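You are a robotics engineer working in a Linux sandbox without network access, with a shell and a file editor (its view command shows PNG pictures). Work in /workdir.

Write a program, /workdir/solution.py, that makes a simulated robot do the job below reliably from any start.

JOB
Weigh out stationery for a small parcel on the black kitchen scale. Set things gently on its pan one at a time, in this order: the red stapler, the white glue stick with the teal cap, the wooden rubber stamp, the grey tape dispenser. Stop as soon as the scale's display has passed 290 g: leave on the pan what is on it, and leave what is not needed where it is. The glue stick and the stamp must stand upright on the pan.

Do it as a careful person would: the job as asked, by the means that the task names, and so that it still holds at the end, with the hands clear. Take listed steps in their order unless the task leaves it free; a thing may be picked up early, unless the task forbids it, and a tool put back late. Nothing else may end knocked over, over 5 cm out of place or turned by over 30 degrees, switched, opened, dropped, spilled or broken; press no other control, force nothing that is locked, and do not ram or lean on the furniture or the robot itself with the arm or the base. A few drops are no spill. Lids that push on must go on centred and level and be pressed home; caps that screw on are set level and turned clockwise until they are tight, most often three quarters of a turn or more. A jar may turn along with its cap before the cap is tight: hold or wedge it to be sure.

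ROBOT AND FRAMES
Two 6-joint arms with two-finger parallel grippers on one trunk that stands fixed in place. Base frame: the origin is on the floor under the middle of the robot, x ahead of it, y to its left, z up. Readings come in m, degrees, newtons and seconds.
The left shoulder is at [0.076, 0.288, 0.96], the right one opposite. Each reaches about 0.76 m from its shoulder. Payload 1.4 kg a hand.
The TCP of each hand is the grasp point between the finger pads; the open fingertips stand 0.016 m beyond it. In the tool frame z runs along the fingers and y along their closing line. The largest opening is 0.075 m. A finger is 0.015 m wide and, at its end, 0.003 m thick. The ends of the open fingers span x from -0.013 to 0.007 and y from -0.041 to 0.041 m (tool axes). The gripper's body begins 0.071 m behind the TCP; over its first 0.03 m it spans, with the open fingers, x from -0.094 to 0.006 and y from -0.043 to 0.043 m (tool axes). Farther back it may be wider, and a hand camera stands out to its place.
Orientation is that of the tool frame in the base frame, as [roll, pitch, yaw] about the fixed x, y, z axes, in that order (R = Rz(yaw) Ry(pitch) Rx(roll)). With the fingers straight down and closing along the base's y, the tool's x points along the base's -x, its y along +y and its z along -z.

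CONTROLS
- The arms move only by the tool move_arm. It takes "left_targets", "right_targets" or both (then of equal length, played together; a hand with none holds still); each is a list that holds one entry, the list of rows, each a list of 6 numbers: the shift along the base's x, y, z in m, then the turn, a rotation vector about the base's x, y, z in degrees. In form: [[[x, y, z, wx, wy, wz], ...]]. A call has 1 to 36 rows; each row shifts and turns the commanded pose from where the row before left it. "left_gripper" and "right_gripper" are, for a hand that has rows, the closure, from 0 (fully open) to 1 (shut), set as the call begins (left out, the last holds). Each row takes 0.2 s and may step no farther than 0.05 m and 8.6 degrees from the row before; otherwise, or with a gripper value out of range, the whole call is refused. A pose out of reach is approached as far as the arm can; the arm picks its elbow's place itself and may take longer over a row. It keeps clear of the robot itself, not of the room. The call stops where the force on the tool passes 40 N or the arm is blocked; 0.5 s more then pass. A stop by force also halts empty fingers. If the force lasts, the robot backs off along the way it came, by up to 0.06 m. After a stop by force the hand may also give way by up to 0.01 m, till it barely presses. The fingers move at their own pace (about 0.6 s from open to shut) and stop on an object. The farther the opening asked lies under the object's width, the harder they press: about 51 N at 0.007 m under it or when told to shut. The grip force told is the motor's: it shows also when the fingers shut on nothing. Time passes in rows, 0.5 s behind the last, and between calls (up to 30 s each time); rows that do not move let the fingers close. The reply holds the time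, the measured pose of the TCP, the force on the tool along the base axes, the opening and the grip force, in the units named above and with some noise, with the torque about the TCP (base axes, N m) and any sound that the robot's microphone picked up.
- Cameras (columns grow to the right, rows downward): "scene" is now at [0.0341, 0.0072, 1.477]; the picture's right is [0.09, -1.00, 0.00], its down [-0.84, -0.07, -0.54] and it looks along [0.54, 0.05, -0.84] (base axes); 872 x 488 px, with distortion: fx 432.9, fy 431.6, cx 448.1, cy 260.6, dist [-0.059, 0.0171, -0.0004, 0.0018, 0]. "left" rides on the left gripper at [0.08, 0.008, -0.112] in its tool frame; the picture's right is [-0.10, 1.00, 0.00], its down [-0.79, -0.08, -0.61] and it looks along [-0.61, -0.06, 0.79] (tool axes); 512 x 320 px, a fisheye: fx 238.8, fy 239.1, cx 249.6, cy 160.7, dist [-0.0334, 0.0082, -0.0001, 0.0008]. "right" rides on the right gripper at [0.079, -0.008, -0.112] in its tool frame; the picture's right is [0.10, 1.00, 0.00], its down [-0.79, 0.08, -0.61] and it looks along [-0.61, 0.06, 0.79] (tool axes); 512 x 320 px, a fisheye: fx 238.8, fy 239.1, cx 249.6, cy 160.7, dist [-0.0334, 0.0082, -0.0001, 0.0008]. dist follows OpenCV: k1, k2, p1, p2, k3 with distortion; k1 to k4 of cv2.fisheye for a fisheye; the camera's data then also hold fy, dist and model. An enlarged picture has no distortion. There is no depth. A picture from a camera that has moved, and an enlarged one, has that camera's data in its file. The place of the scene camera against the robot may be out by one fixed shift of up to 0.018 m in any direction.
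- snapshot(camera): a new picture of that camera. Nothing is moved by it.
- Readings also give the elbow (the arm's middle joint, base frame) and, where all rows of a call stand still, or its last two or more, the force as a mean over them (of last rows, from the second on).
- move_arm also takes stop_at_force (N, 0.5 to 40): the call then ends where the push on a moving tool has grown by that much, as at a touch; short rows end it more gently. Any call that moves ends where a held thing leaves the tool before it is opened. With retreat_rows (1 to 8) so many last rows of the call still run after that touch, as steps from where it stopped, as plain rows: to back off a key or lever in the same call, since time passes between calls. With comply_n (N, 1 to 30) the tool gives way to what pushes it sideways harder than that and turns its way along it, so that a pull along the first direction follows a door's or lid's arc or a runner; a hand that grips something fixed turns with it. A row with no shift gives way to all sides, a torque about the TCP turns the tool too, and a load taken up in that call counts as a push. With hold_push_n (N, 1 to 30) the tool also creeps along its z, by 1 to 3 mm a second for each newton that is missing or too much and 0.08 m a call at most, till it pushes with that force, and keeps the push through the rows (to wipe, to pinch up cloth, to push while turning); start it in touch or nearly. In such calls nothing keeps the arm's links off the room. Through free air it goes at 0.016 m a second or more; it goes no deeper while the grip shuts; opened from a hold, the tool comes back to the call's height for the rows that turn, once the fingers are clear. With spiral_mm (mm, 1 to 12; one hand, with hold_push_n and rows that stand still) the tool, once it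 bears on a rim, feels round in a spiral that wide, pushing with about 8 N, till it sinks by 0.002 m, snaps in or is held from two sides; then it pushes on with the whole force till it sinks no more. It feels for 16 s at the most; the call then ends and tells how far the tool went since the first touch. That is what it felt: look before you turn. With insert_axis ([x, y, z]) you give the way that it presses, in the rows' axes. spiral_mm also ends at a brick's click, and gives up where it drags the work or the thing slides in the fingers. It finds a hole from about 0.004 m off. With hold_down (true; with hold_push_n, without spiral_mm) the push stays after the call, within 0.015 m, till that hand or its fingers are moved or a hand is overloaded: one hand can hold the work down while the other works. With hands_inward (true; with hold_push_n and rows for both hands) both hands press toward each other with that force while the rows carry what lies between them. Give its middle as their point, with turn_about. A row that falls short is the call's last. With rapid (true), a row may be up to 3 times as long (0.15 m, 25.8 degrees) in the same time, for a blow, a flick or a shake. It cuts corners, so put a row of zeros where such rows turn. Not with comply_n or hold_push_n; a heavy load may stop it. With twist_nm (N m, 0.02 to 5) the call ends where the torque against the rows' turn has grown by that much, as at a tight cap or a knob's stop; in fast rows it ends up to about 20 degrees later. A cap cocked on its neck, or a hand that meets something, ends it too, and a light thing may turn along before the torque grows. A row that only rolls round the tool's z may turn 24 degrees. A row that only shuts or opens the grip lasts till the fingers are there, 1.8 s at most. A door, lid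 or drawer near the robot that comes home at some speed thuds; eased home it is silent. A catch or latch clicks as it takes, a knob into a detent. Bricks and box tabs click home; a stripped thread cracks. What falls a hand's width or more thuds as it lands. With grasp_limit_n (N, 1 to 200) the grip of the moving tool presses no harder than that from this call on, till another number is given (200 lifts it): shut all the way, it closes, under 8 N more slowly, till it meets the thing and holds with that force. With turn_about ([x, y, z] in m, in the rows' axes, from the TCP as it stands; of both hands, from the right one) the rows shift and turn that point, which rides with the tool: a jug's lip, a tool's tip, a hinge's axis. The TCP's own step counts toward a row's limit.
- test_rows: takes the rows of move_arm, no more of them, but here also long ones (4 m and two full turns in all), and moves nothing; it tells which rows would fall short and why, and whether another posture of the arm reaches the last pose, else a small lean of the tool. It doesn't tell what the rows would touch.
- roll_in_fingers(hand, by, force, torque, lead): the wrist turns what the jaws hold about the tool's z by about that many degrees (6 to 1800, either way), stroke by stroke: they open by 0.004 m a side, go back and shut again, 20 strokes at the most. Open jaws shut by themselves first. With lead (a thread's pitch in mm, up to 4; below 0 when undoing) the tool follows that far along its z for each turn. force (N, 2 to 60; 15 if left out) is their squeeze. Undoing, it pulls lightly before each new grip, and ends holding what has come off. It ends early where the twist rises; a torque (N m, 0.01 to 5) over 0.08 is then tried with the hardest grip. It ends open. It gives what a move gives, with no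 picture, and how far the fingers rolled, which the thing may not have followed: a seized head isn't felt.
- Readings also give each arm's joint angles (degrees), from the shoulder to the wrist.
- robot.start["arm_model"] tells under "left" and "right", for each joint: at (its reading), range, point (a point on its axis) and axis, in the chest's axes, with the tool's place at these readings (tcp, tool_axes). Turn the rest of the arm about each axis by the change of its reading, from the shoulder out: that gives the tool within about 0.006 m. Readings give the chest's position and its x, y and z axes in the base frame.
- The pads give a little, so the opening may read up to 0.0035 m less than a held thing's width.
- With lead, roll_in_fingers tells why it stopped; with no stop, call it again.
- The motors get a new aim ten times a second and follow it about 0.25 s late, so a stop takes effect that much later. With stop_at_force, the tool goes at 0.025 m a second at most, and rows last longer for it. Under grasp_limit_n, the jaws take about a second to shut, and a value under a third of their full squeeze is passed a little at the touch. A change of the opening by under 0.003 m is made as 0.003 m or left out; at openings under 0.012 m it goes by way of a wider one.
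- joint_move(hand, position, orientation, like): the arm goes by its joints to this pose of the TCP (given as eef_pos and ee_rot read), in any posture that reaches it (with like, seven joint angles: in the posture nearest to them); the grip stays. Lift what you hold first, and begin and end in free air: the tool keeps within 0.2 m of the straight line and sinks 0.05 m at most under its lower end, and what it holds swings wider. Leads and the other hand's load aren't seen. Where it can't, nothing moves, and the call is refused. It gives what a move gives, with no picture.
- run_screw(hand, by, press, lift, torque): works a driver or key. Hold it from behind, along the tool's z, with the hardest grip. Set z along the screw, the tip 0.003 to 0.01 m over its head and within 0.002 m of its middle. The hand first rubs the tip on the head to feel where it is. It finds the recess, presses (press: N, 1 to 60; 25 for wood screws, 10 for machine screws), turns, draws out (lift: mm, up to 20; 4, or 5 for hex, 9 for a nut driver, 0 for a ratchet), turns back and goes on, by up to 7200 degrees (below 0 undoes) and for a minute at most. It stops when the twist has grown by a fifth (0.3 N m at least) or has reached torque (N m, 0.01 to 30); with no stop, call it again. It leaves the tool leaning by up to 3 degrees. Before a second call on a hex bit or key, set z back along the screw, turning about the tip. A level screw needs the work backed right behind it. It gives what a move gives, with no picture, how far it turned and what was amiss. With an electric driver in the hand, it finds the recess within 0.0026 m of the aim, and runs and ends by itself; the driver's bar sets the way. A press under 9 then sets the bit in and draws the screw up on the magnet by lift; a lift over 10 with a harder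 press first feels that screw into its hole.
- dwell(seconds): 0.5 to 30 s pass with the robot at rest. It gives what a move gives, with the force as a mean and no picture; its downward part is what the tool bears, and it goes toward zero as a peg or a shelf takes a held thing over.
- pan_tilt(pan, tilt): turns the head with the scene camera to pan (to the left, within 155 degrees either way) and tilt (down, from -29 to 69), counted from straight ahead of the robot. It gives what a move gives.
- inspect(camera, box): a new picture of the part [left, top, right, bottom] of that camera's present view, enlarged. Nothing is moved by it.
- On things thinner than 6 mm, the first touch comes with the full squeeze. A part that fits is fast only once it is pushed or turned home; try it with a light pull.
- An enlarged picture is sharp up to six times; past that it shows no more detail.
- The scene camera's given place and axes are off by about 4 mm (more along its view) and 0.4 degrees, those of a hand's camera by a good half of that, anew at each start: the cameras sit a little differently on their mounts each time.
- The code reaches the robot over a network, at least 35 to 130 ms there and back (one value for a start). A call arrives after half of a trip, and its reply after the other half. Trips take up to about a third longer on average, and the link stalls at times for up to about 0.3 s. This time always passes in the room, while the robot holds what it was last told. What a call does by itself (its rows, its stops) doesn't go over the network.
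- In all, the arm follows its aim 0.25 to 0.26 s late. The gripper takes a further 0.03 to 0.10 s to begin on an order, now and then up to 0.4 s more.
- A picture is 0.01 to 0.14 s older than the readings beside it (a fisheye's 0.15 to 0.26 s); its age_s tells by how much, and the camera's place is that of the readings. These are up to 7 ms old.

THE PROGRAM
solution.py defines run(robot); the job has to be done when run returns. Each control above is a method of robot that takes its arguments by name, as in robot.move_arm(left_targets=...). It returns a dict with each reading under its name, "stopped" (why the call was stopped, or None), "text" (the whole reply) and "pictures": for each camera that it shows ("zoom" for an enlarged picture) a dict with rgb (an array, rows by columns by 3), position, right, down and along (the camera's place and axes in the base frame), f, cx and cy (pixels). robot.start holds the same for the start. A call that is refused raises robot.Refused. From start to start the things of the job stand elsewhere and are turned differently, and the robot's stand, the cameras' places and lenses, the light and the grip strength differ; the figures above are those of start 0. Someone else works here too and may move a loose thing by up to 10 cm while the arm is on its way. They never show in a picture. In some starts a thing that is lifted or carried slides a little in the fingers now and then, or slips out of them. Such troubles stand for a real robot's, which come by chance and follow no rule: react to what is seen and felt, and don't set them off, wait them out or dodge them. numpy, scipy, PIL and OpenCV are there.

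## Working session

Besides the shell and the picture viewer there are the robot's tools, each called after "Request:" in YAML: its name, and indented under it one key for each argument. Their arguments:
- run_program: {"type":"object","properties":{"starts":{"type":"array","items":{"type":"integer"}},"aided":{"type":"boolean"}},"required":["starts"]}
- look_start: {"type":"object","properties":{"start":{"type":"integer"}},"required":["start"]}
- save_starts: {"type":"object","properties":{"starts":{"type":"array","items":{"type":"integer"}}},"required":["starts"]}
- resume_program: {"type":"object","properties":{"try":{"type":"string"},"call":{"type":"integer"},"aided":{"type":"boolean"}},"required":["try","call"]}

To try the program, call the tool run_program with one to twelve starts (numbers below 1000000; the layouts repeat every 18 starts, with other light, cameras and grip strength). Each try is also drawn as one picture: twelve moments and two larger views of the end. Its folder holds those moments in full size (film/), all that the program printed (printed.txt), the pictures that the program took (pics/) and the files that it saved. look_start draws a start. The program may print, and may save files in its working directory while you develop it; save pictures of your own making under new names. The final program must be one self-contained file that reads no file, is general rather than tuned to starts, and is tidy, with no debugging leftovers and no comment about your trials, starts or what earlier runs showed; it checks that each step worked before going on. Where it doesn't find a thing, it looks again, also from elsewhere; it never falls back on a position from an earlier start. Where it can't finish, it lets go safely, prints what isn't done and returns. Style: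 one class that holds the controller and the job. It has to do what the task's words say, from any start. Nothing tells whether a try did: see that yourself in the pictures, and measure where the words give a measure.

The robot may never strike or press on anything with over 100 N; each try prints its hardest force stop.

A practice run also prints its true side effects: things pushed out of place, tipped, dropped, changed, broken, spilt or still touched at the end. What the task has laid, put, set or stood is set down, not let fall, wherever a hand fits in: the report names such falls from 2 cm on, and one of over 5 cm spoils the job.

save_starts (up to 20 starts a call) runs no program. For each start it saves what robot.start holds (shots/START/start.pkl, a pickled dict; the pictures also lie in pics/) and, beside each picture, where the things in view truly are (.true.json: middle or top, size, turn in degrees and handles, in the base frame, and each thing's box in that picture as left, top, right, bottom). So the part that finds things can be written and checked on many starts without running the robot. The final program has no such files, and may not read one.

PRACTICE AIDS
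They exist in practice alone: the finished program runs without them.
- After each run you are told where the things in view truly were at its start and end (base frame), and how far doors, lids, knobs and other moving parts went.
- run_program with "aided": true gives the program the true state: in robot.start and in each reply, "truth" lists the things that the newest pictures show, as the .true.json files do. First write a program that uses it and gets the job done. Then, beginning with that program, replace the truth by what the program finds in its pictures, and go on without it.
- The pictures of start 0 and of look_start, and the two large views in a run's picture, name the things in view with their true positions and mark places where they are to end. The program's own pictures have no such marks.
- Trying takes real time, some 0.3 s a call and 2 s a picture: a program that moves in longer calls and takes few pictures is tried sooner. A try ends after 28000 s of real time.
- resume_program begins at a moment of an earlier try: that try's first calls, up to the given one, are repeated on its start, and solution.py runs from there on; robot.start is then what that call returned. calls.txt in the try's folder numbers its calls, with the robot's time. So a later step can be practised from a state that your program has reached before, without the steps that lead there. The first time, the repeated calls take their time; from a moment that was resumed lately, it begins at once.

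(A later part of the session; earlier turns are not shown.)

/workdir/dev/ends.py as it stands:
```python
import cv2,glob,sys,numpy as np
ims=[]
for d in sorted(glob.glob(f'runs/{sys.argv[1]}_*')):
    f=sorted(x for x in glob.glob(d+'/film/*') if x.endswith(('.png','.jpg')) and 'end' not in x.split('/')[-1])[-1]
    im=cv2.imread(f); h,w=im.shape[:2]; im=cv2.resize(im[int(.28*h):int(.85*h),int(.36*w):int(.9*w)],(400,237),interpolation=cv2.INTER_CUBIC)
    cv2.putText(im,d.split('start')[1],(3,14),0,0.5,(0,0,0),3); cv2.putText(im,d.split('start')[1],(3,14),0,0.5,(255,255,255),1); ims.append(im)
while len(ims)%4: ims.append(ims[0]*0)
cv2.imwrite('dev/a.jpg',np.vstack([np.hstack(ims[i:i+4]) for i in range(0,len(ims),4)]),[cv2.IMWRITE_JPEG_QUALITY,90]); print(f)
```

View /workdir/dev/a.jpg

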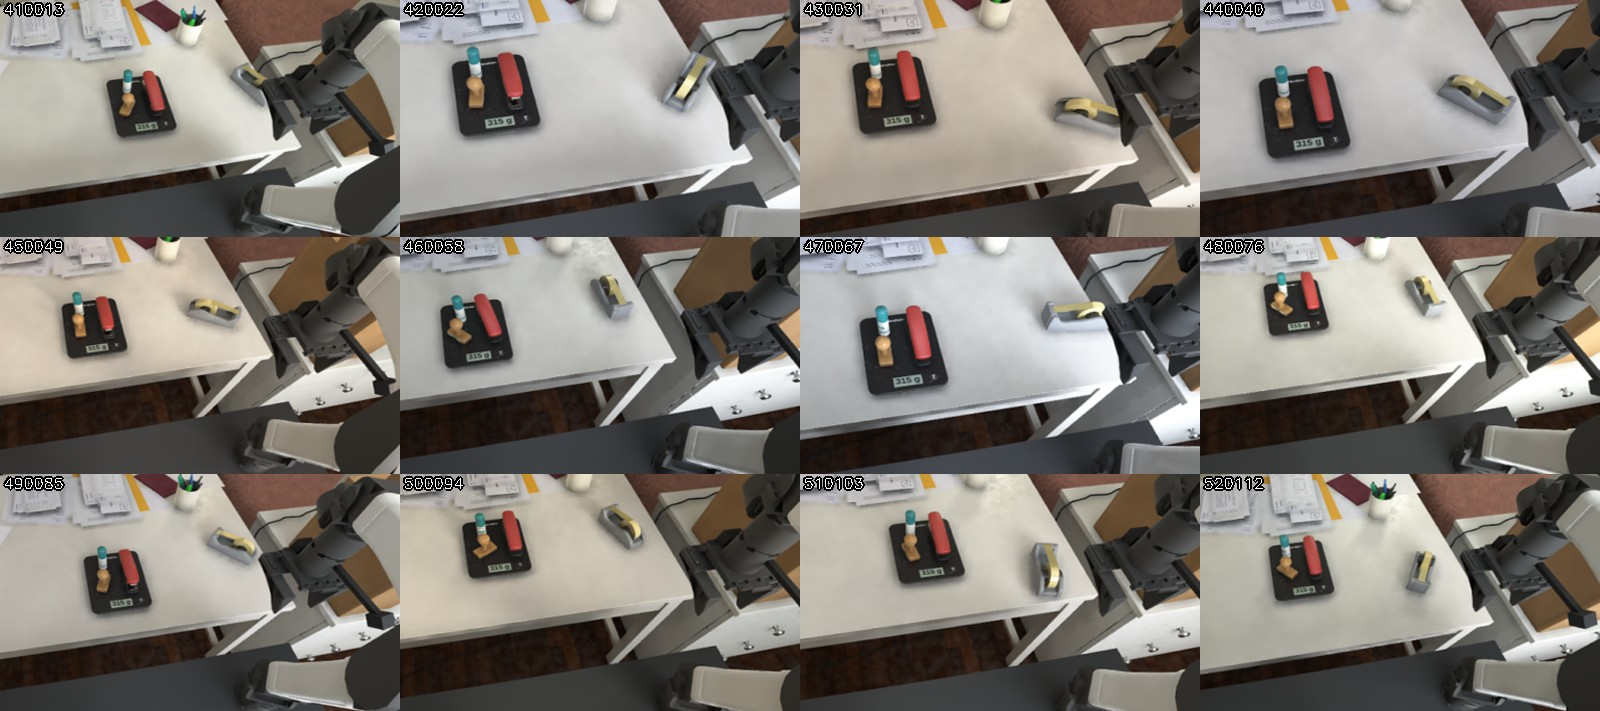

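Request:
run_program:
  starts: [611013,621022,631031,641040,651049,661058,701013,711022,721031,731040,741049,751058]

```text
start 611013: the program ran to its end; ended at 205 s after 169 calls; force stops 0; side effects: none; picture: runs/031_start611013/film.png
truly, at the start (base frame, m): stapler middle [0.55, -0.232, 0.756], turned -136.0 degrees; kitchen scale pan top [0.528, -0.064, 0.758], turned -90.0 degrees; glue stick middle [0.421, 0.152, 0.788], turned 113.0 degrees; rubber stamp middle [0.371, 0.286, 0.779], turned -117.0 degrees; tape dispenser middle [0.474, -0.378, 0.776], turned -170.0 degrees; brown paper bag middle [0.38, -0.675, 0.885]; kitchen scale middle [0.51, -0.064, 0.749], turned -90.0 degrees; kitchen scale tare button middle [0.424, -0.119, 0.759], slid to -0.0 (shut 0.0, open 0.002); stapler arm middle [0.549, -0.233, 0.781], turned to -0.0 degrees (shut 0.0, open 9.0)
truly, at the end (base frame, m): stapler middle [0.529, -0.102, 0.774], turned -180.0 degrees; kitchen scale pan top [0.528, -0.064, 0.758], turned -90.0 degrees; glue stick middle [0.566, -0.032, 0.806], turned 114.0 degrees; rubber stamp middle [0.501, -0.027, 0.797], turned 160.0 degrees; tape dispenser middle [0.474, -0.378, 0.776], turned -170.0 degrees; brown paper bag middle [0.38, -0.675, 0.885]; kitchen scale tare button middle [0.424, -0.119, 0.759], slid to -0.0 (shut 0.0, open 0.002)
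truly, parts that move: kitchen scale tare button slides from 0 (shut) to 2 (open) mm: -0 at the start, -0 to -0 on the way, -0 at the end; stapler arm turns from 0 (shut) to 9 (open) degrees: -0 at the start, -0 to 0.1 on the way, -0 at the end; button of the front black pen slides from 0 (shut) to 6 (open) mm: -0 at the start, -0 to -0 on the way, -0 at the end; button of the rear black pen slides from 0 (shut) to 6 (open) mm: -0 at the start, -0 to -0 on the way, -0 at the end; button of the side black pen slides from 0 (shut) to 6 (open) mm: -0 at the start, -0 to -0 on the way, -0 at the end
The display reads 0 g.
The display reads 230 g.
The display reads 270 g.
The display reads 315 g.

start 621022: the program ran to its end; ended at 199 s after 175 calls; force stops 0; side effects: none; picture: runs/031_start621022/film.png
truly, at the start (base frame, m): stapler middle [0.437, -0.328, 0.756], turned 160.0 degrees; kitchen scale pan top [0.528, -0.187, 0.758], turned -90.0 degrees; glue stick middle [0.333, -0.01, 0.788], turned -121.0 degrees; rubber stamp middle [0.344, 0.075, 0.779], turned 42.0 degrees; tape dispenser middle [0.484, -0.466, 0.776], turned -165.0 degrees; kitchen scale tare button middle [0.424, -0.242, 0.759], slid to -0.0 (shut 0.0, open 0.002); stapler arm middle [0.436, -0.328, 0.781], turned to -0.0 degrees (shut 0.0, open 9.0); kitchen scale middle [0.51, -0.187, 0.749], turned -90.0 degrees
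truly, at the end (base frame, m): stapler middle [0.53, -0.226, 0.774], turned -180.0 degrees; kitchen scale pan top [0.528, -0.187, 0.758], turned -90.0 degrees; glue stick middle [0.567, -0.158, 0.806], turned -123.0 degrees; rubber stamp middle [0.498, -0.158, 0.797], turned 7.0 degrees; tape dispenser middle [0.484, -0.466, 0.776], turned -165.0 degrees; kitchen scale tare button middle [0.424, -0.242, 0.759], slid to -0.0 (shut 0.0, open 0.002); stapler arm middle [0.528, -0.226, 0.799], turned to -0.0 degrees (shut 0.0, open 9.0); kitchen scale middle [0.51, -0.187, 0.749], turned -90.0 degrees; brown paper bag middle [0.38, -0.775, 0.885]
truly, parts that move: kitchen scale tare button slides from 0 (shut) to 2 (open) mm: -0 at the start, -0 to -0 on the way, -0 at the end; stapler arm turns from 0 (shut) to 9 (open) degrees: -0 at the start, -0 to 0.1 on the way, -0 at the end; button of the front black pen slides from 0 (shut) to 6 (open) mm: -0 at the start, -0 to -0 on the way, -0 at the end; button of the side black pen slides from 0 (shut) to 6 (open) mm: -0 at the start, -0 to -0 on the way, -0 at the end
The display reads 0 g.
The display reads 230 g.
The display reads 270 g.
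The display reads 315 g.

start 631031: the program ran to its end; ended at 197 s after 179 calls; force stops 0; side effects: none; picture: runs/031_start631031/film.png
truly, at the start (base frame, m): stapler middle [0.507, -0.261, 0.756], turned -110.0 degrees; kitchen scale pan top [0.601, -0.05, 0.758], turned -90.0 degrees; glue stick middle [0.371, 0.041, 0.788], turned -1.0 degrees; rubber stamp middle [0.36, 0.174, 0.779], turned -133.0 degrees; tape dispenser middle [0.503, -0.465, 0.776], turned 174.0 degrees; stapler arm middle [0.506, -0.262, 0.781], turned to -0.0 degrees (shut 0.0, open 9.0); kitchen scale tare button middle [0.497, -0.105, 0.759], slid to -0.0 (shut 0.0, open 0.002); kitchen scale middle [0.583, -0.05, 0.749], turned -90.0 degrees; green highlighter cap middle [0.761, -0.345, 0.847], turned -163.0 degrees; black pen middle [0.769, -0.354, 0.803], turned 170.0 degrees; teal marker cap middle [0.797, -0.328, 0.857], turned -164.0 degrees
truly, at the end (base frame, m): stapler middle [0.597, -0.09, 0.774], turned -170.0 degrees; kitchen scale pan top [0.601, -0.05, 0.758], turned -90.0 degrees; glue stick middle [0.629, -0.011, 0.806], turned 2.0 degrees; rubber stamp middle [0.572, -0.011, 0.797], turned -90.0 degrees; tape dispenser middle [0.503, -0.465, 0.776], turned 174.0 degrees; brown paper bag middle [0.38, -0.725, 0.885]
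truly, parts that move: stapler arm turns from 0 (shut) to 9 (open) degrees: -0 at the start, -0 to 0.1 on the way, -0 at the end; kitchen scale tare button slides from 0 (shut) to 2 (open) mm: -0 at the start, -0 to -0 on the way, -0 at the end; button of the front black pen slides from 0 (shut) to 6 (open) mm: -0 at the start, -0 to -0 on the way, -0 at the end; button of the side black pen slides from 0 (shut) to 6 (open) mm: -0 at the start, -0 to -0 on the way, -0 at the end
The display reads 0 g.
The display reads 230 g.
The display reads 270 g.
The display reads 315 g.

start 641040: the program ran to its end; ended at 192 s after 167 calls; force stops 0; side effects: none; picture: runs/031_start641040/film.png
truly, at the start (base frame, m): stapler middle [0.459, -0.253, 0.756], turned 82.0 degrees; kitchen scale pan top [0.584, -0.05, 0.758], turned -90.0 degrees; glue stick middle [0.432, 0.136, 0.788], turned 135.0 degrees; rubber stamp middle [0.359, 0.168, 0.779], turned -16.0 degrees; tape dispenser middle [0.544, -0.42, 0.776], turned -173.0 degrees; brown paper bag middle [0.38, -0.725, 0.885]; stapler arm middle [0.459, -0.252, 0.781], turned to -0.0 degrees (shut 0.0, open 9.0); kitchen scale tare button middle [0.48, -0.105, 0.759], slid to -0.0 (shut 0.0, open 0.002); kitchen scale middle [0.566, -0.05, 0.749], turned -90.0 degrees
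truly, at the end (base frame, m): stapler middle [0.582, -0.088, 0.774], turned 0.0 degrees; kitchen scale pan top [0.584, -0.05, 0.758], turned -90.0 degrees; glue stick middle [0.614, -0.007, 0.806], turned 146.0 degrees; rubber stamp middle [0.553, -0.001, 0.797], turned -1.0 degrees; tape dispenser middle [0.544, -0.42, 0.776], turned -173.0 degrees; brown paper bag middle [0.38, -0.725, 0.885]
truly, parts that move: stapler arm turns from 0 (shut) to 9 (open) degrees: -0 at the start, -0 to 0.4 on the way, -0 at the end; kitchen scale tare button slides from 0 (shut) to 2 (open) mm: -0 at the start, -0 to -0 on the way, -0 at the end; button of the front black pen slides from 0 (shut) to 6 (open) mm: -0 at the start, -0 to -0 on the way, -0 at the end; button of the side black pen slides from 0 (shut) to 6 (open) mm: -0 at the start, -0 to -0 on the way, -0 at the end; button of the rear black pen slides from 0 (shut) to 6 (open) mm: -0 at the start, -0 to -0 on the way, -0 at the end
The display reads 0 g.
The display reads 230 g.
The display reads 270 g.
The display reads 315 g.

start 651049: the program ran to its end; ended at 190 s after 163 calls; force stops 0; side effects: none; picture: runs/031_start651049/film.png
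truly, at the start (base frame, m): stapler middle [0.38, -0.329, 0.756], turned 0.0 degrees; kitchen scale pan top [0.478, -0.159, 0.758], turned -90.0 degrees; glue stick middle [0.311, -0.058, 0.788], turned -161.0 degrees; rubber stamp middle [0.382, 0.172, 0.779], turned 112.0 degrees; tape dispenser middle [0.433, -0.463, 0.776], turned 41.0 degrees; stapler arm middle [0.381, -0.329, 0.781], turned to -0.0 degrees (shut 0.0, open 9.0); kitchen scale tare button middle [0.374, -0.214, 0.759], slid to -0.0 (shut 0.0, open 0.002); kitchen scale middle [0.46, -0.159, 0.749], turned -90.0 degrees; green highlighter cap middle [0.711, -0.395, 0.847], turned -163.0 degrees; black pen middle [0.719, -0.404, 0.803], turned 170.0 degrees; teal marker cap middle [0.747, -0.378, 0.857], turned -164.0 degrees; black pen middle [0.727, -0.416, 0.8], turned 151.0 degrees
truly, at the end (base frame, m): stapler middle [0.477, -0.199, 0.774], turned 0.0 degrees; kitchen scale pan top [0.478, -0.159, 0.758], turned -90.0 degrees; glue stick middle [0.519, -0.129, 0.806], turned -159.0 degrees; rubber stamp middle [0.448, -0.12, 0.797], turned 140.0 degrees; tape dispenser middle [0.433, -0.463, 0.776], turned 41.0 degrees; kitchen scale tare button middle [0.374, -0.214, 0.759], slid to -0.0 (shut 0.0, open 0.002); stapler arm middle [0.478, -0.199, 0.799], turned to -0.0 degrees (shut 0.0, open 9.0); brown paper bag middle [0.33, -0.775, 0.885]; kitchen scale middle [0.46, -0.159, 0.749], turned -90.0 degrees
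truly, parts that move: stapler arm turns from 0 (shut) to 9 (open) degrees: -0 at the start, -0 to 0.3 on the way, -0 at the end; kitchen scale tare button slides from 0 (shut) to 2 (open) mm: -0 at the start, -0 to -0 on the way, -0 at the end; button of the front black pen slides from 0 (shut) to 6 (open) mm: -0 at the start, -0 to -0 on the way, -0 at the end; button of the blue pen slides from 0 (shut) to 6 (open) mm: -0 at the start, -0 to -0 on the way, -0 at the end; button of the side black pen slides from 0 (shut) to 6 (open) mm: -0 at the start, -0 to -0 on the way, -0 at the end; button of the rear black pen slides from 0 (shut) to 6 (open) mm: -0 at the start, -0 to -0 on the way, -0 at the end
The display reads 0 g.
The display reads 230 g.
The display reads 270 g.
The display reads 315 g.

start 661058: the program ran to its end; ended at 191 s after 164 calls; force stops 0; side effects: none; picture: runs/031_start661058/film.png
truly, at the start (base frame, m): stapler middle [0.469, -0.209, 0.756], turned -24.0 degrees; kitchen scale pan top [0.432, -0.05, 0.758], turned -90.0 degrees; glue stick middle [0.285, 0.08, 0.788], turned 72.0 degrees; rubber stamp middle [0.27, 0.294, 0.779], turned -7.0 degrees; tape dispenser middle [0.431, -0.423, 0.776], turned -79.0 degrees; brown paper bag middle [0.33, -0.725, 0.885]; kitchen scale middle [0.414, -0.05, 0.749], turned -90.0 degrees; kitchen scale tare button middle [0.328, -0.105, 0.759], slid to -0.0 (shut 0.0, open 0.002); stapler arm middle [0.47, -0.21, 0.781], turned to -0.0 degrees (shut 0.0, open 9.0); note sheet middle [0.678, 0.337, 0.74], its own corners [[0.63, 0.413, 0.74], [0.59, 0.322, 0.74], [0.727, 0.26, 0.74], [0.767, 0.352, 0.74]], 100% lying open
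truly, at the end (base frame, m): stapler middle [0.429, -0.09, 0.774], turned 0.0 degrees; kitchen scale pan top [0.432, -0.05, 0.758], turned -90.0 degrees; glue stick middle [0.474, -0.019, 0.806], turned 82.0 degrees; rubber stamp middle [0.401, -0.011, 0.797], turned -10.0 degrees; tape dispenser middle [0.431, -0.423, 0.776], turned -79.0 degrees; brown paper bag middle [0.33, -0.725, 0.885]; kitchen scale tare button middle [0.328, -0.105, 0.759], slid to -0.0 (shut 0.0, open 0.002); stapler arm middle [0.43, -0.09, 0.799], turned to -0.0 degrees (shut 0.0, open 9.0)
truly, parts that move: kitchen scale tare button slides from 0 (shut) to 2 (open) mm: -0 at the start, -0 to -0 on the way, -0 at the end; stapler arm turns from 0 (shut) to 9 (open) degrees: -0 at the start, -0 to 0.3 on the way, -0 at the end; button of the front black pen slides from 0 (shut) to 6 (open) mm: -0 at the start, -0 to -0 on the way, -0 at the end; button of the side black pen slides from 0 (shut) to 6 (open) mm: -0 at the start, -0 to -0 on the way, -0 at the end
The display reads 0 g.
The display reads 230 g.
The display reads 270 g.
The display reads 315 g.

start 701013: the program ran to its end; ended at 204 s after 183 calls; force stops 0; side effects: none; picture: runs/031_start701013/film.png
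truly, at the start (base frame, m): stapler middle [0.55, -0.232, 0.756], turned -136.0 degrees; kitchen scale pan top [0.528, -0.064, 0.758], turned -90.0 degrees; glue stick middle [0.421, 0.152, 0.788], turned 113.0 degrees; rubber stamp middle [0.371, 0.286, 0.779], turned -117.0 degrees; tape dispenser middle [0.474, -0.378, 0.776], turned -170.0 degrees; brown paper bag middle [0.38, -0.675, 0.885]; kitchen scale middle [0.51, -0.064, 0.749], turned -90.0 degrees; kitchen scale tare button middle [0.424, -0.119, 0.759], slid to -0.0 (shut 0.0, open 0.002); stapler arm middle [0.549, -0.233, 0.781], turned to -0.0 degrees (shut 0.0, open 9.0)
truly, at the end (base frame, m): stapler middle [0.532, -0.103, 0.774], turned -180.0 degrees; kitchen scale pan top [0.528, -0.064, 0.758], turned -90.0 degrees; glue stick middle [0.567, -0.032, 0.806], turned 114.0 degrees; rubber stamp middle [0.498, -0.025, 0.797], turned 160.0 degrees; tape dispenser middle [0.474, -0.378, 0.776], turned -170.0 degrees; brown paper bag middle [0.38, -0.675, 0.885]; kitchen scale tare button middle [0.424, -0.119, 0.759], slid to -0.0 (shut 0.0, open 0.002)
truly, parts that move: kitchen scale tare button slides from 0 (shut) to 2 (open) mm: -0 at the start, -0 to -0 on the way, -0 at the end; stapler arm turns from 0 (shut) to 9 (open) degrees: -0 at the start, -0 to 0.1 on the way, -0 at the end; button of the front black pen slides from 0 (shut) to 6 (open) mm: -0 at the start, -0 to -0 on the way, -0 at the end; button of the rear black pen slides from 0 (shut) to 6 (open) mm: -0 at the start, -0 to -0 on the way, -0 at the end
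The display reads 0 g.
The display reads 230 g.
The display reads 270 g.
The display reads 315 g.

start 711022: the program ran to its end; ended at 256 s after 227 calls; force stops 0; side effects: none; picture: runs/031_start711022/film.png
truly, at the start (base frame, m): stapler middle [0.437, -0.328, 0.756], turned 160.0 degrees; kitchen scale pan top [0.528, -0.187, 0.758], turned -90.0 degrees; glue stick middle [0.333, -0.01, 0.788], turned -121.0 degrees; rubber stamp middle [0.344, 0.075, 0.779], turned 42.0 degrees; tape dispenser middle [0.484, -0.466, 0.776], turned -165.0 degrees; kitchen scale tare button middle [0.424, -0.242, 0.759], slid to -0.0 (shut 0.0, open 0.002); stapler arm middle [0.436, -0.328, 0.781], turned to -0.0 degrees (shut 0.0, open 9.0); kitchen scale middle [0.51, -0.187, 0.749], turned -90.0 degrees
truly, at the end (base frame, m): stapler middle [0.532, -0.227, 0.774], turned 180.0 degrees; kitchen scale pan top [0.528, -0.187, 0.758], turned -90.0 degrees; glue stick middle [0.564, -0.158, 0.806], turned -118.0 degrees; rubber stamp middle [0.499, -0.148, 0.797], turned 0.0 degrees; tape dispenser middle [0.484, -0.466, 0.776], turned -165.0 degrees; kitchen scale tare button middle [0.424, -0.242, 0.759], slid to -0.0 (shut 0.0, open 0.002); stapler arm middle [0.53, -0.227, 0.799], turned to -0.0 degrees (shut 0.0, open 9.0); brown paper bag middle [0.38, -0.775, 0.885]; kitchen scale middle [0.51, -0.187, 0.749], turned -90.0 degrees
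truly, parts that move: kitchen scale tare button slides from 0 (shut) to 2 (open) mm: -0 at the start, -0 to -0 on the way, -0 at the end; stapler arm turns from 0 (shut) to 9 (open) degrees: -0 at the start, -0 to 0.1 on the way, -0 at the end; button of the front black pen slides from 0 (shut) to 6 (open) mm: -0 at the start, -0 to -0 on the way, -0 at the end; button of the side black pen slides from 0 (shut) to 6 (open) mm: -0 at the start, -0 to -0 on the way, -0 at the end; button of the blue pen slides from 0 (shut) to 6 (open) mm: -0 at the start, -0 to -0 on the way, -0 at the end
The display reads 0 g.
Starting over: the stapler is not in the fingers.
Starting over: the stapler is not in the fingers.
The display reads 230 g.
The display reads 270 g.
The display reads 315 g.

start 721031: the program ran to its end; ended at 189 s after 170 calls; force stops 0; side effects: none; picture: runs/031_start721031/film.png
truly, at the start (base frame, m): stapler middle [0.507, -0.261, 0.756], turned -110.0 degrees; kitchen scale pan top [0.601, -0.05, 0.758], turned -90.0 degrees; glue stick middle [0.371, 0.041, 0.788], turned -1.0 degrees; rubber stamp middle [0.36, 0.174, 0.779], turned -133.0 degrees; tape dispenser middle [0.503, -0.465, 0.776], turned 174.0 degrees; stapler arm middle [0.506, -0.262, 0.781], turned to -0.0 degrees (shut 0.0, open 9.0); kitchen scale tare button middle [0.497, -0.105, 0.759], slid to -0.0 (shut 0.0, open 0.002); kitchen scale middle [0.583, -0.05, 0.749], turned -90.0 degrees
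truly, at the end (base frame, m): stapler middle [0.603, -0.089, 0.774], turned -170.0 degrees; kitchen scale pan top [0.601, -0.05, 0.758], turned -90.0 degrees; glue stick middle [0.625, -0.011, 0.806], turned -1.0 degrees; rubber stamp middle [0.562, -0.011, 0.797], turned -90.0 degrees; tape dispenser middle [0.503, -0.465, 0.776], turned 174.0 degrees; brown paper bag middle [0.38, -0.725, 0.885]
truly, parts that move: stapler arm turns from 0 (shut) to 9 (open) degrees: -0 at the start, -0 to 0.2 on the way, -0 at the end; kitchen scale tare button slides from 0 (shut) to 2 (open) mm: -0 at the start, -0 to -0 on the way, -0 at the end; button of the front black pen slides from 0 (shut) to 6 (open) mm: -0 at the start, -0 to -0 on the way, -0 at the end; button of the side black pen slides from 0 (shut) to 6 (open) mm: -0 at the start, -0 to -0 on the way, -0 at the end
The display reads 0 g.
The display reads 230 g.
The display reads 270 g.
The display reads 315 g.

start 731040: the program ran to its end; ended at 200 s after 178 calls; force stops 0; side effects: none; picture: runs/031_start731040/film.png
truly, at the start (base frame, m): stapler middle [0.459, -0.253, 0.756], turned 82.0 degrees; kitchen scale pan top [0.584, -0.05, 0.758], turned -90.0 degrees; glue stick middle [0.432, 0.136, 0.788], turned 135.0 degrees; rubber stamp middle [0.359, 0.168, 0.779], turned -16.0 degrees; tape dispenser middle [0.544, -0.42, 0.776], turned -173.0 degrees; brown paper bag middle [0.38, -0.725, 0.885]; stapler arm middle [0.459, -0.252, 0.781], turned to -0.0 degrees (shut 0.0, open 9.0); kitchen scale tare button middle [0.48, -0.105, 0.759], slid to -0.0 (shut 0.0, open 0.002); kitchen scale middle [0.566, -0.05, 0.749], turned -90.0 degrees
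truly, at the end (base frame, m): stapler middle [0.584, -0.089, 0.774], turned 0.0 degrees; kitchen scale pan top [0.584, -0.05, 0.758], turned -90.0 degrees; glue stick middle [0.624, -0.02, 0.806], turned 135.0 degrees; rubber stamp middle [0.555, -0.012, 0.797], turned 0.0 degrees; tape dispenser middle [0.544, -0.42, 0.776], turned -173.0 degrees; brown paper bag middle [0.38, -0.725, 0.885]
truly, parts that move: stapler arm turns from 0 (shut) to 9 (open) degrees: -0 at the start, -0 to 0.3 on the way, -0 at the end; kitchen scale tare button slides from 0 (shut) to 2 (open) mm: -0 at the start, -0 to -0 on the way, -0 at the end; button of the front black pen slides from 0 (shut) to 6 (open) mm: -0 at the start, -0 to -0 on the way, -0 at the end; button of the side black pen slides from 0 (shut) to 6 (open) mm: -0 at the start, -0 to -0 on the way, -0 at the end; button of the rear black pen slides from 0 (shut) to 6 (open) mm: -0 at the start, -0 to -0 on the way, -0 at the end
The display reads 0 g.
The display reads 230 g.
The display reads 270 g.
The display reads 315 g.

start 741049: the program ran to its end; ended at 186 s after 170 calls; force stops 0; side effects: none; picture: runs/031_start741049/film.png
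truly, at the start (base frame, m): stapler middle [0.38, -0.329, 0.756], turned 0.0 degrees; kitchen scale pan top [0.478, -0.159, 0.758], turned -90.0 degrees; glue stick middle [0.311, -0.058, 0.788], turned -161.0 degrees; rubber stamp middle [0.382, 0.172, 0.779], turned 112.0 degrees; tape dispenser middle [0.433, -0.463, 0.776], turned 41.0 degrees; stapler arm middle [0.381, -0.329, 0.781], turned to -0.0 degrees (shut 0.0, open 9.0); kitchen scale tare button middle [0.374, -0.214, 0.759], slid to -0.0 (shut 0.0, open 0.002); kitchen scale middle [0.46, -0.159, 0.749], turned -90.0 degrees
truly, at the end (base frame, m): stapler middle [0.475, -0.198, 0.774], turned 0.0 degrees; kitchen scale pan top [0.478, -0.159, 0.758], turned -90.0 degrees; glue stick middle [0.517, -0.129, 0.806], turned -160.0 degrees; rubber stamp middle [0.447, -0.118, 0.797], turned 150.0 degrees; tape dispenser middle [0.433, -0.463, 0.776], turned 41.0 degrees; kitchen scale tare button middle [0.374, -0.214, 0.759], slid to -0.0 (shut 0.0, open 0.002); stapler arm middle [0.477, -0.198, 0.799], turned to -0.0 degrees (shut 0.0, open 9.0); brown paper bag middle [0.33, -0.775, 0.885]; kitchen scale middle [0.46, -0.159, 0.749], turned -90.0 degrees
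truly, parts that move: stapler arm turns from 0 (shut) to 9 (open) degrees: -0 at the start, -0 to 0.1 on the way, -0 at the end; kitchen scale tare button slides from 0 (shut) to 2 (open) mm: -0 at the start, -0 to -0 on the way, -0 at the end; button of the front black pen slides from 0 (shut) to 6 (open) mm: -0 at the start, -0 to -0 on the way, -0 at the end; button of the side black pen slides from 0 (shut) to 6 (open) mm: -0 at the start, -0 to -0 on the way, -0 at the end
The display reads 0 g.
The display reads 230 g.
The display reads 270 g.
The display reads 315 g.

start 751058: the program ran to its end; ended at 197 s after 168 calls; force stops 0; side effects: none; picture: runs/031_start751058/film.png
truly, at the start (base frame, m): stapler middle [0.469, -0.209, 0.756], turned -24.0 degrees; kitchen scale pan top [0.432, -0.05, 0.758], turned -90.0 degrees; glue stick middle [0.285, 0.08, 0.788], turned 72.0 degrees; rubber stamp middle [0.27, 0.294, 0.779], turned -7.0 degrees; tape dispenser middle [0.431, -0.423, 0.776], turned -79.0 degrees; kitchen scale tare button middle [0.328, -0.105, 0.759], slid to -0.0 (shut 0.0, open 0.002); stapler arm middle [0.47, -0.21, 0.781], turned to -0.0 degrees (shut 0.0, open 9.0); kitchen scale middle [0.414, -0.05, 0.749], turned -90.0 degrees; green highlighter cap middle [0.711, -0.345, 0.847], turned -163.0 degrees; teal marker cap middle [0.747, -0.328, 0.857], turned -164.0 degrees
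truly, at the end (base frame, m): stapler middle [0.432, -0.089, 0.774], turned 0.0 degrees; kitchen scale pan top [0.432, -0.05, 0.758], turned -90.0 degrees; glue stick middle [0.473, -0.02, 0.806], turned 92.0 degrees; rubber stamp middle [0.402, -0.011, 0.797], turned -9.0 degrees; tape dispenser middle [0.431, -0.423, 0.776], turned -79.0 degrees; brown paper bag middle [0.33, -0.725, 0.885]; kitchen scale tare button middle [0.328, -0.105, 0.759], slid to -0.0 (shut 0.0, open 0.002); stapler arm middle [0.434, -0.089, 0.799], turned to -0.0 degrees (shut 0.0, open 9.0)
truly, parts that move: kitchen scale tare button slides from 0 (shut) to 2 (open) mm: -0 at the start, -0 to -0 on the way, -0 at the end; stapler arm turns from 0 (shut) to 9 (open) degrees: -0 at the start, -0 to 0.1 on the way, -0 at the end; button of the front black pen slides from 0 (shut) to 6 (open) mm: -0 at the start, -0 to -0 on the way, -0 at the end; button of the rear black pen slides from 0 (shut) to 6 (open) mm: -0 at the start, -0 to -0 on the way, -0 at the end
The display reads 0 g.
The display reads 230 g.
The display reads 270 g.
The display reads 315 g.
```

```bash
cd /workdir && python3 dev/ends.py 031; cmp solution.py dev/final_candidate_2.py && cmp solution.py runs/031_start711022/solution.py && echo same; grep -L "Starting over" runs/03[01]_*/printed.txt | wc -l
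```

```text
runs/031_start751058/film/11_197s.png
same
23
```

View /workdir/dev/a.jpg

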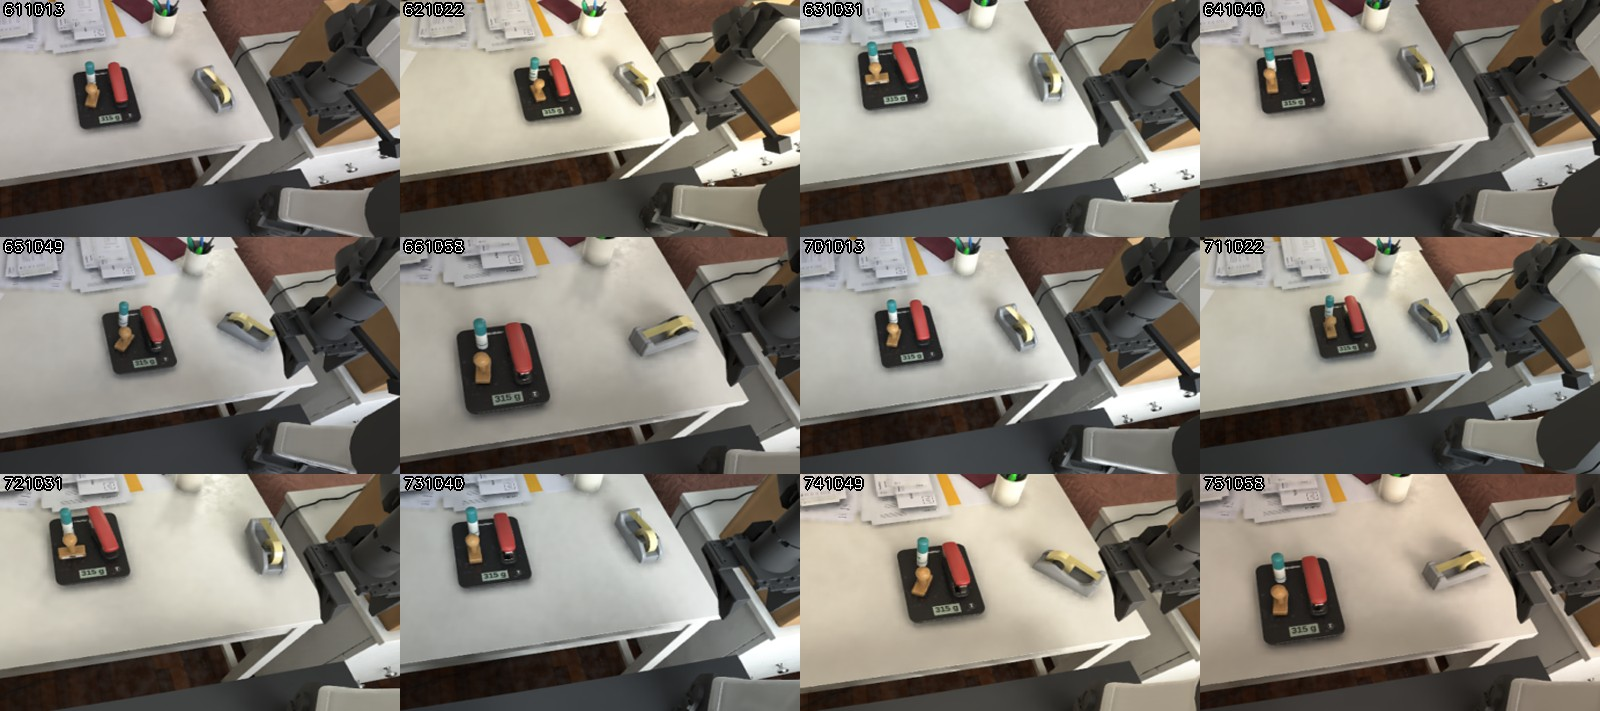

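View /workdir/runs/031_start711022/film.png

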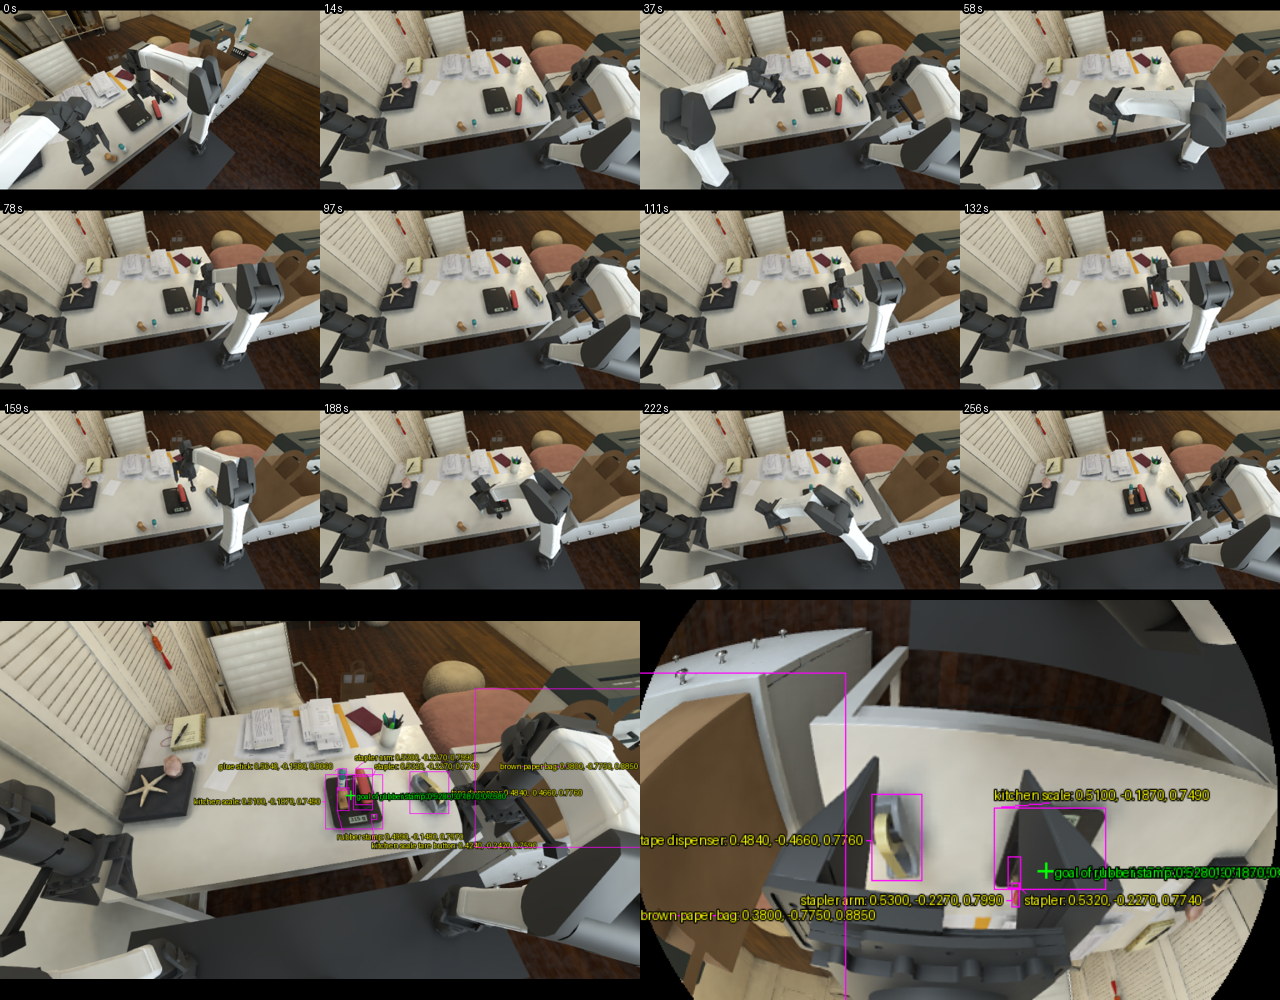

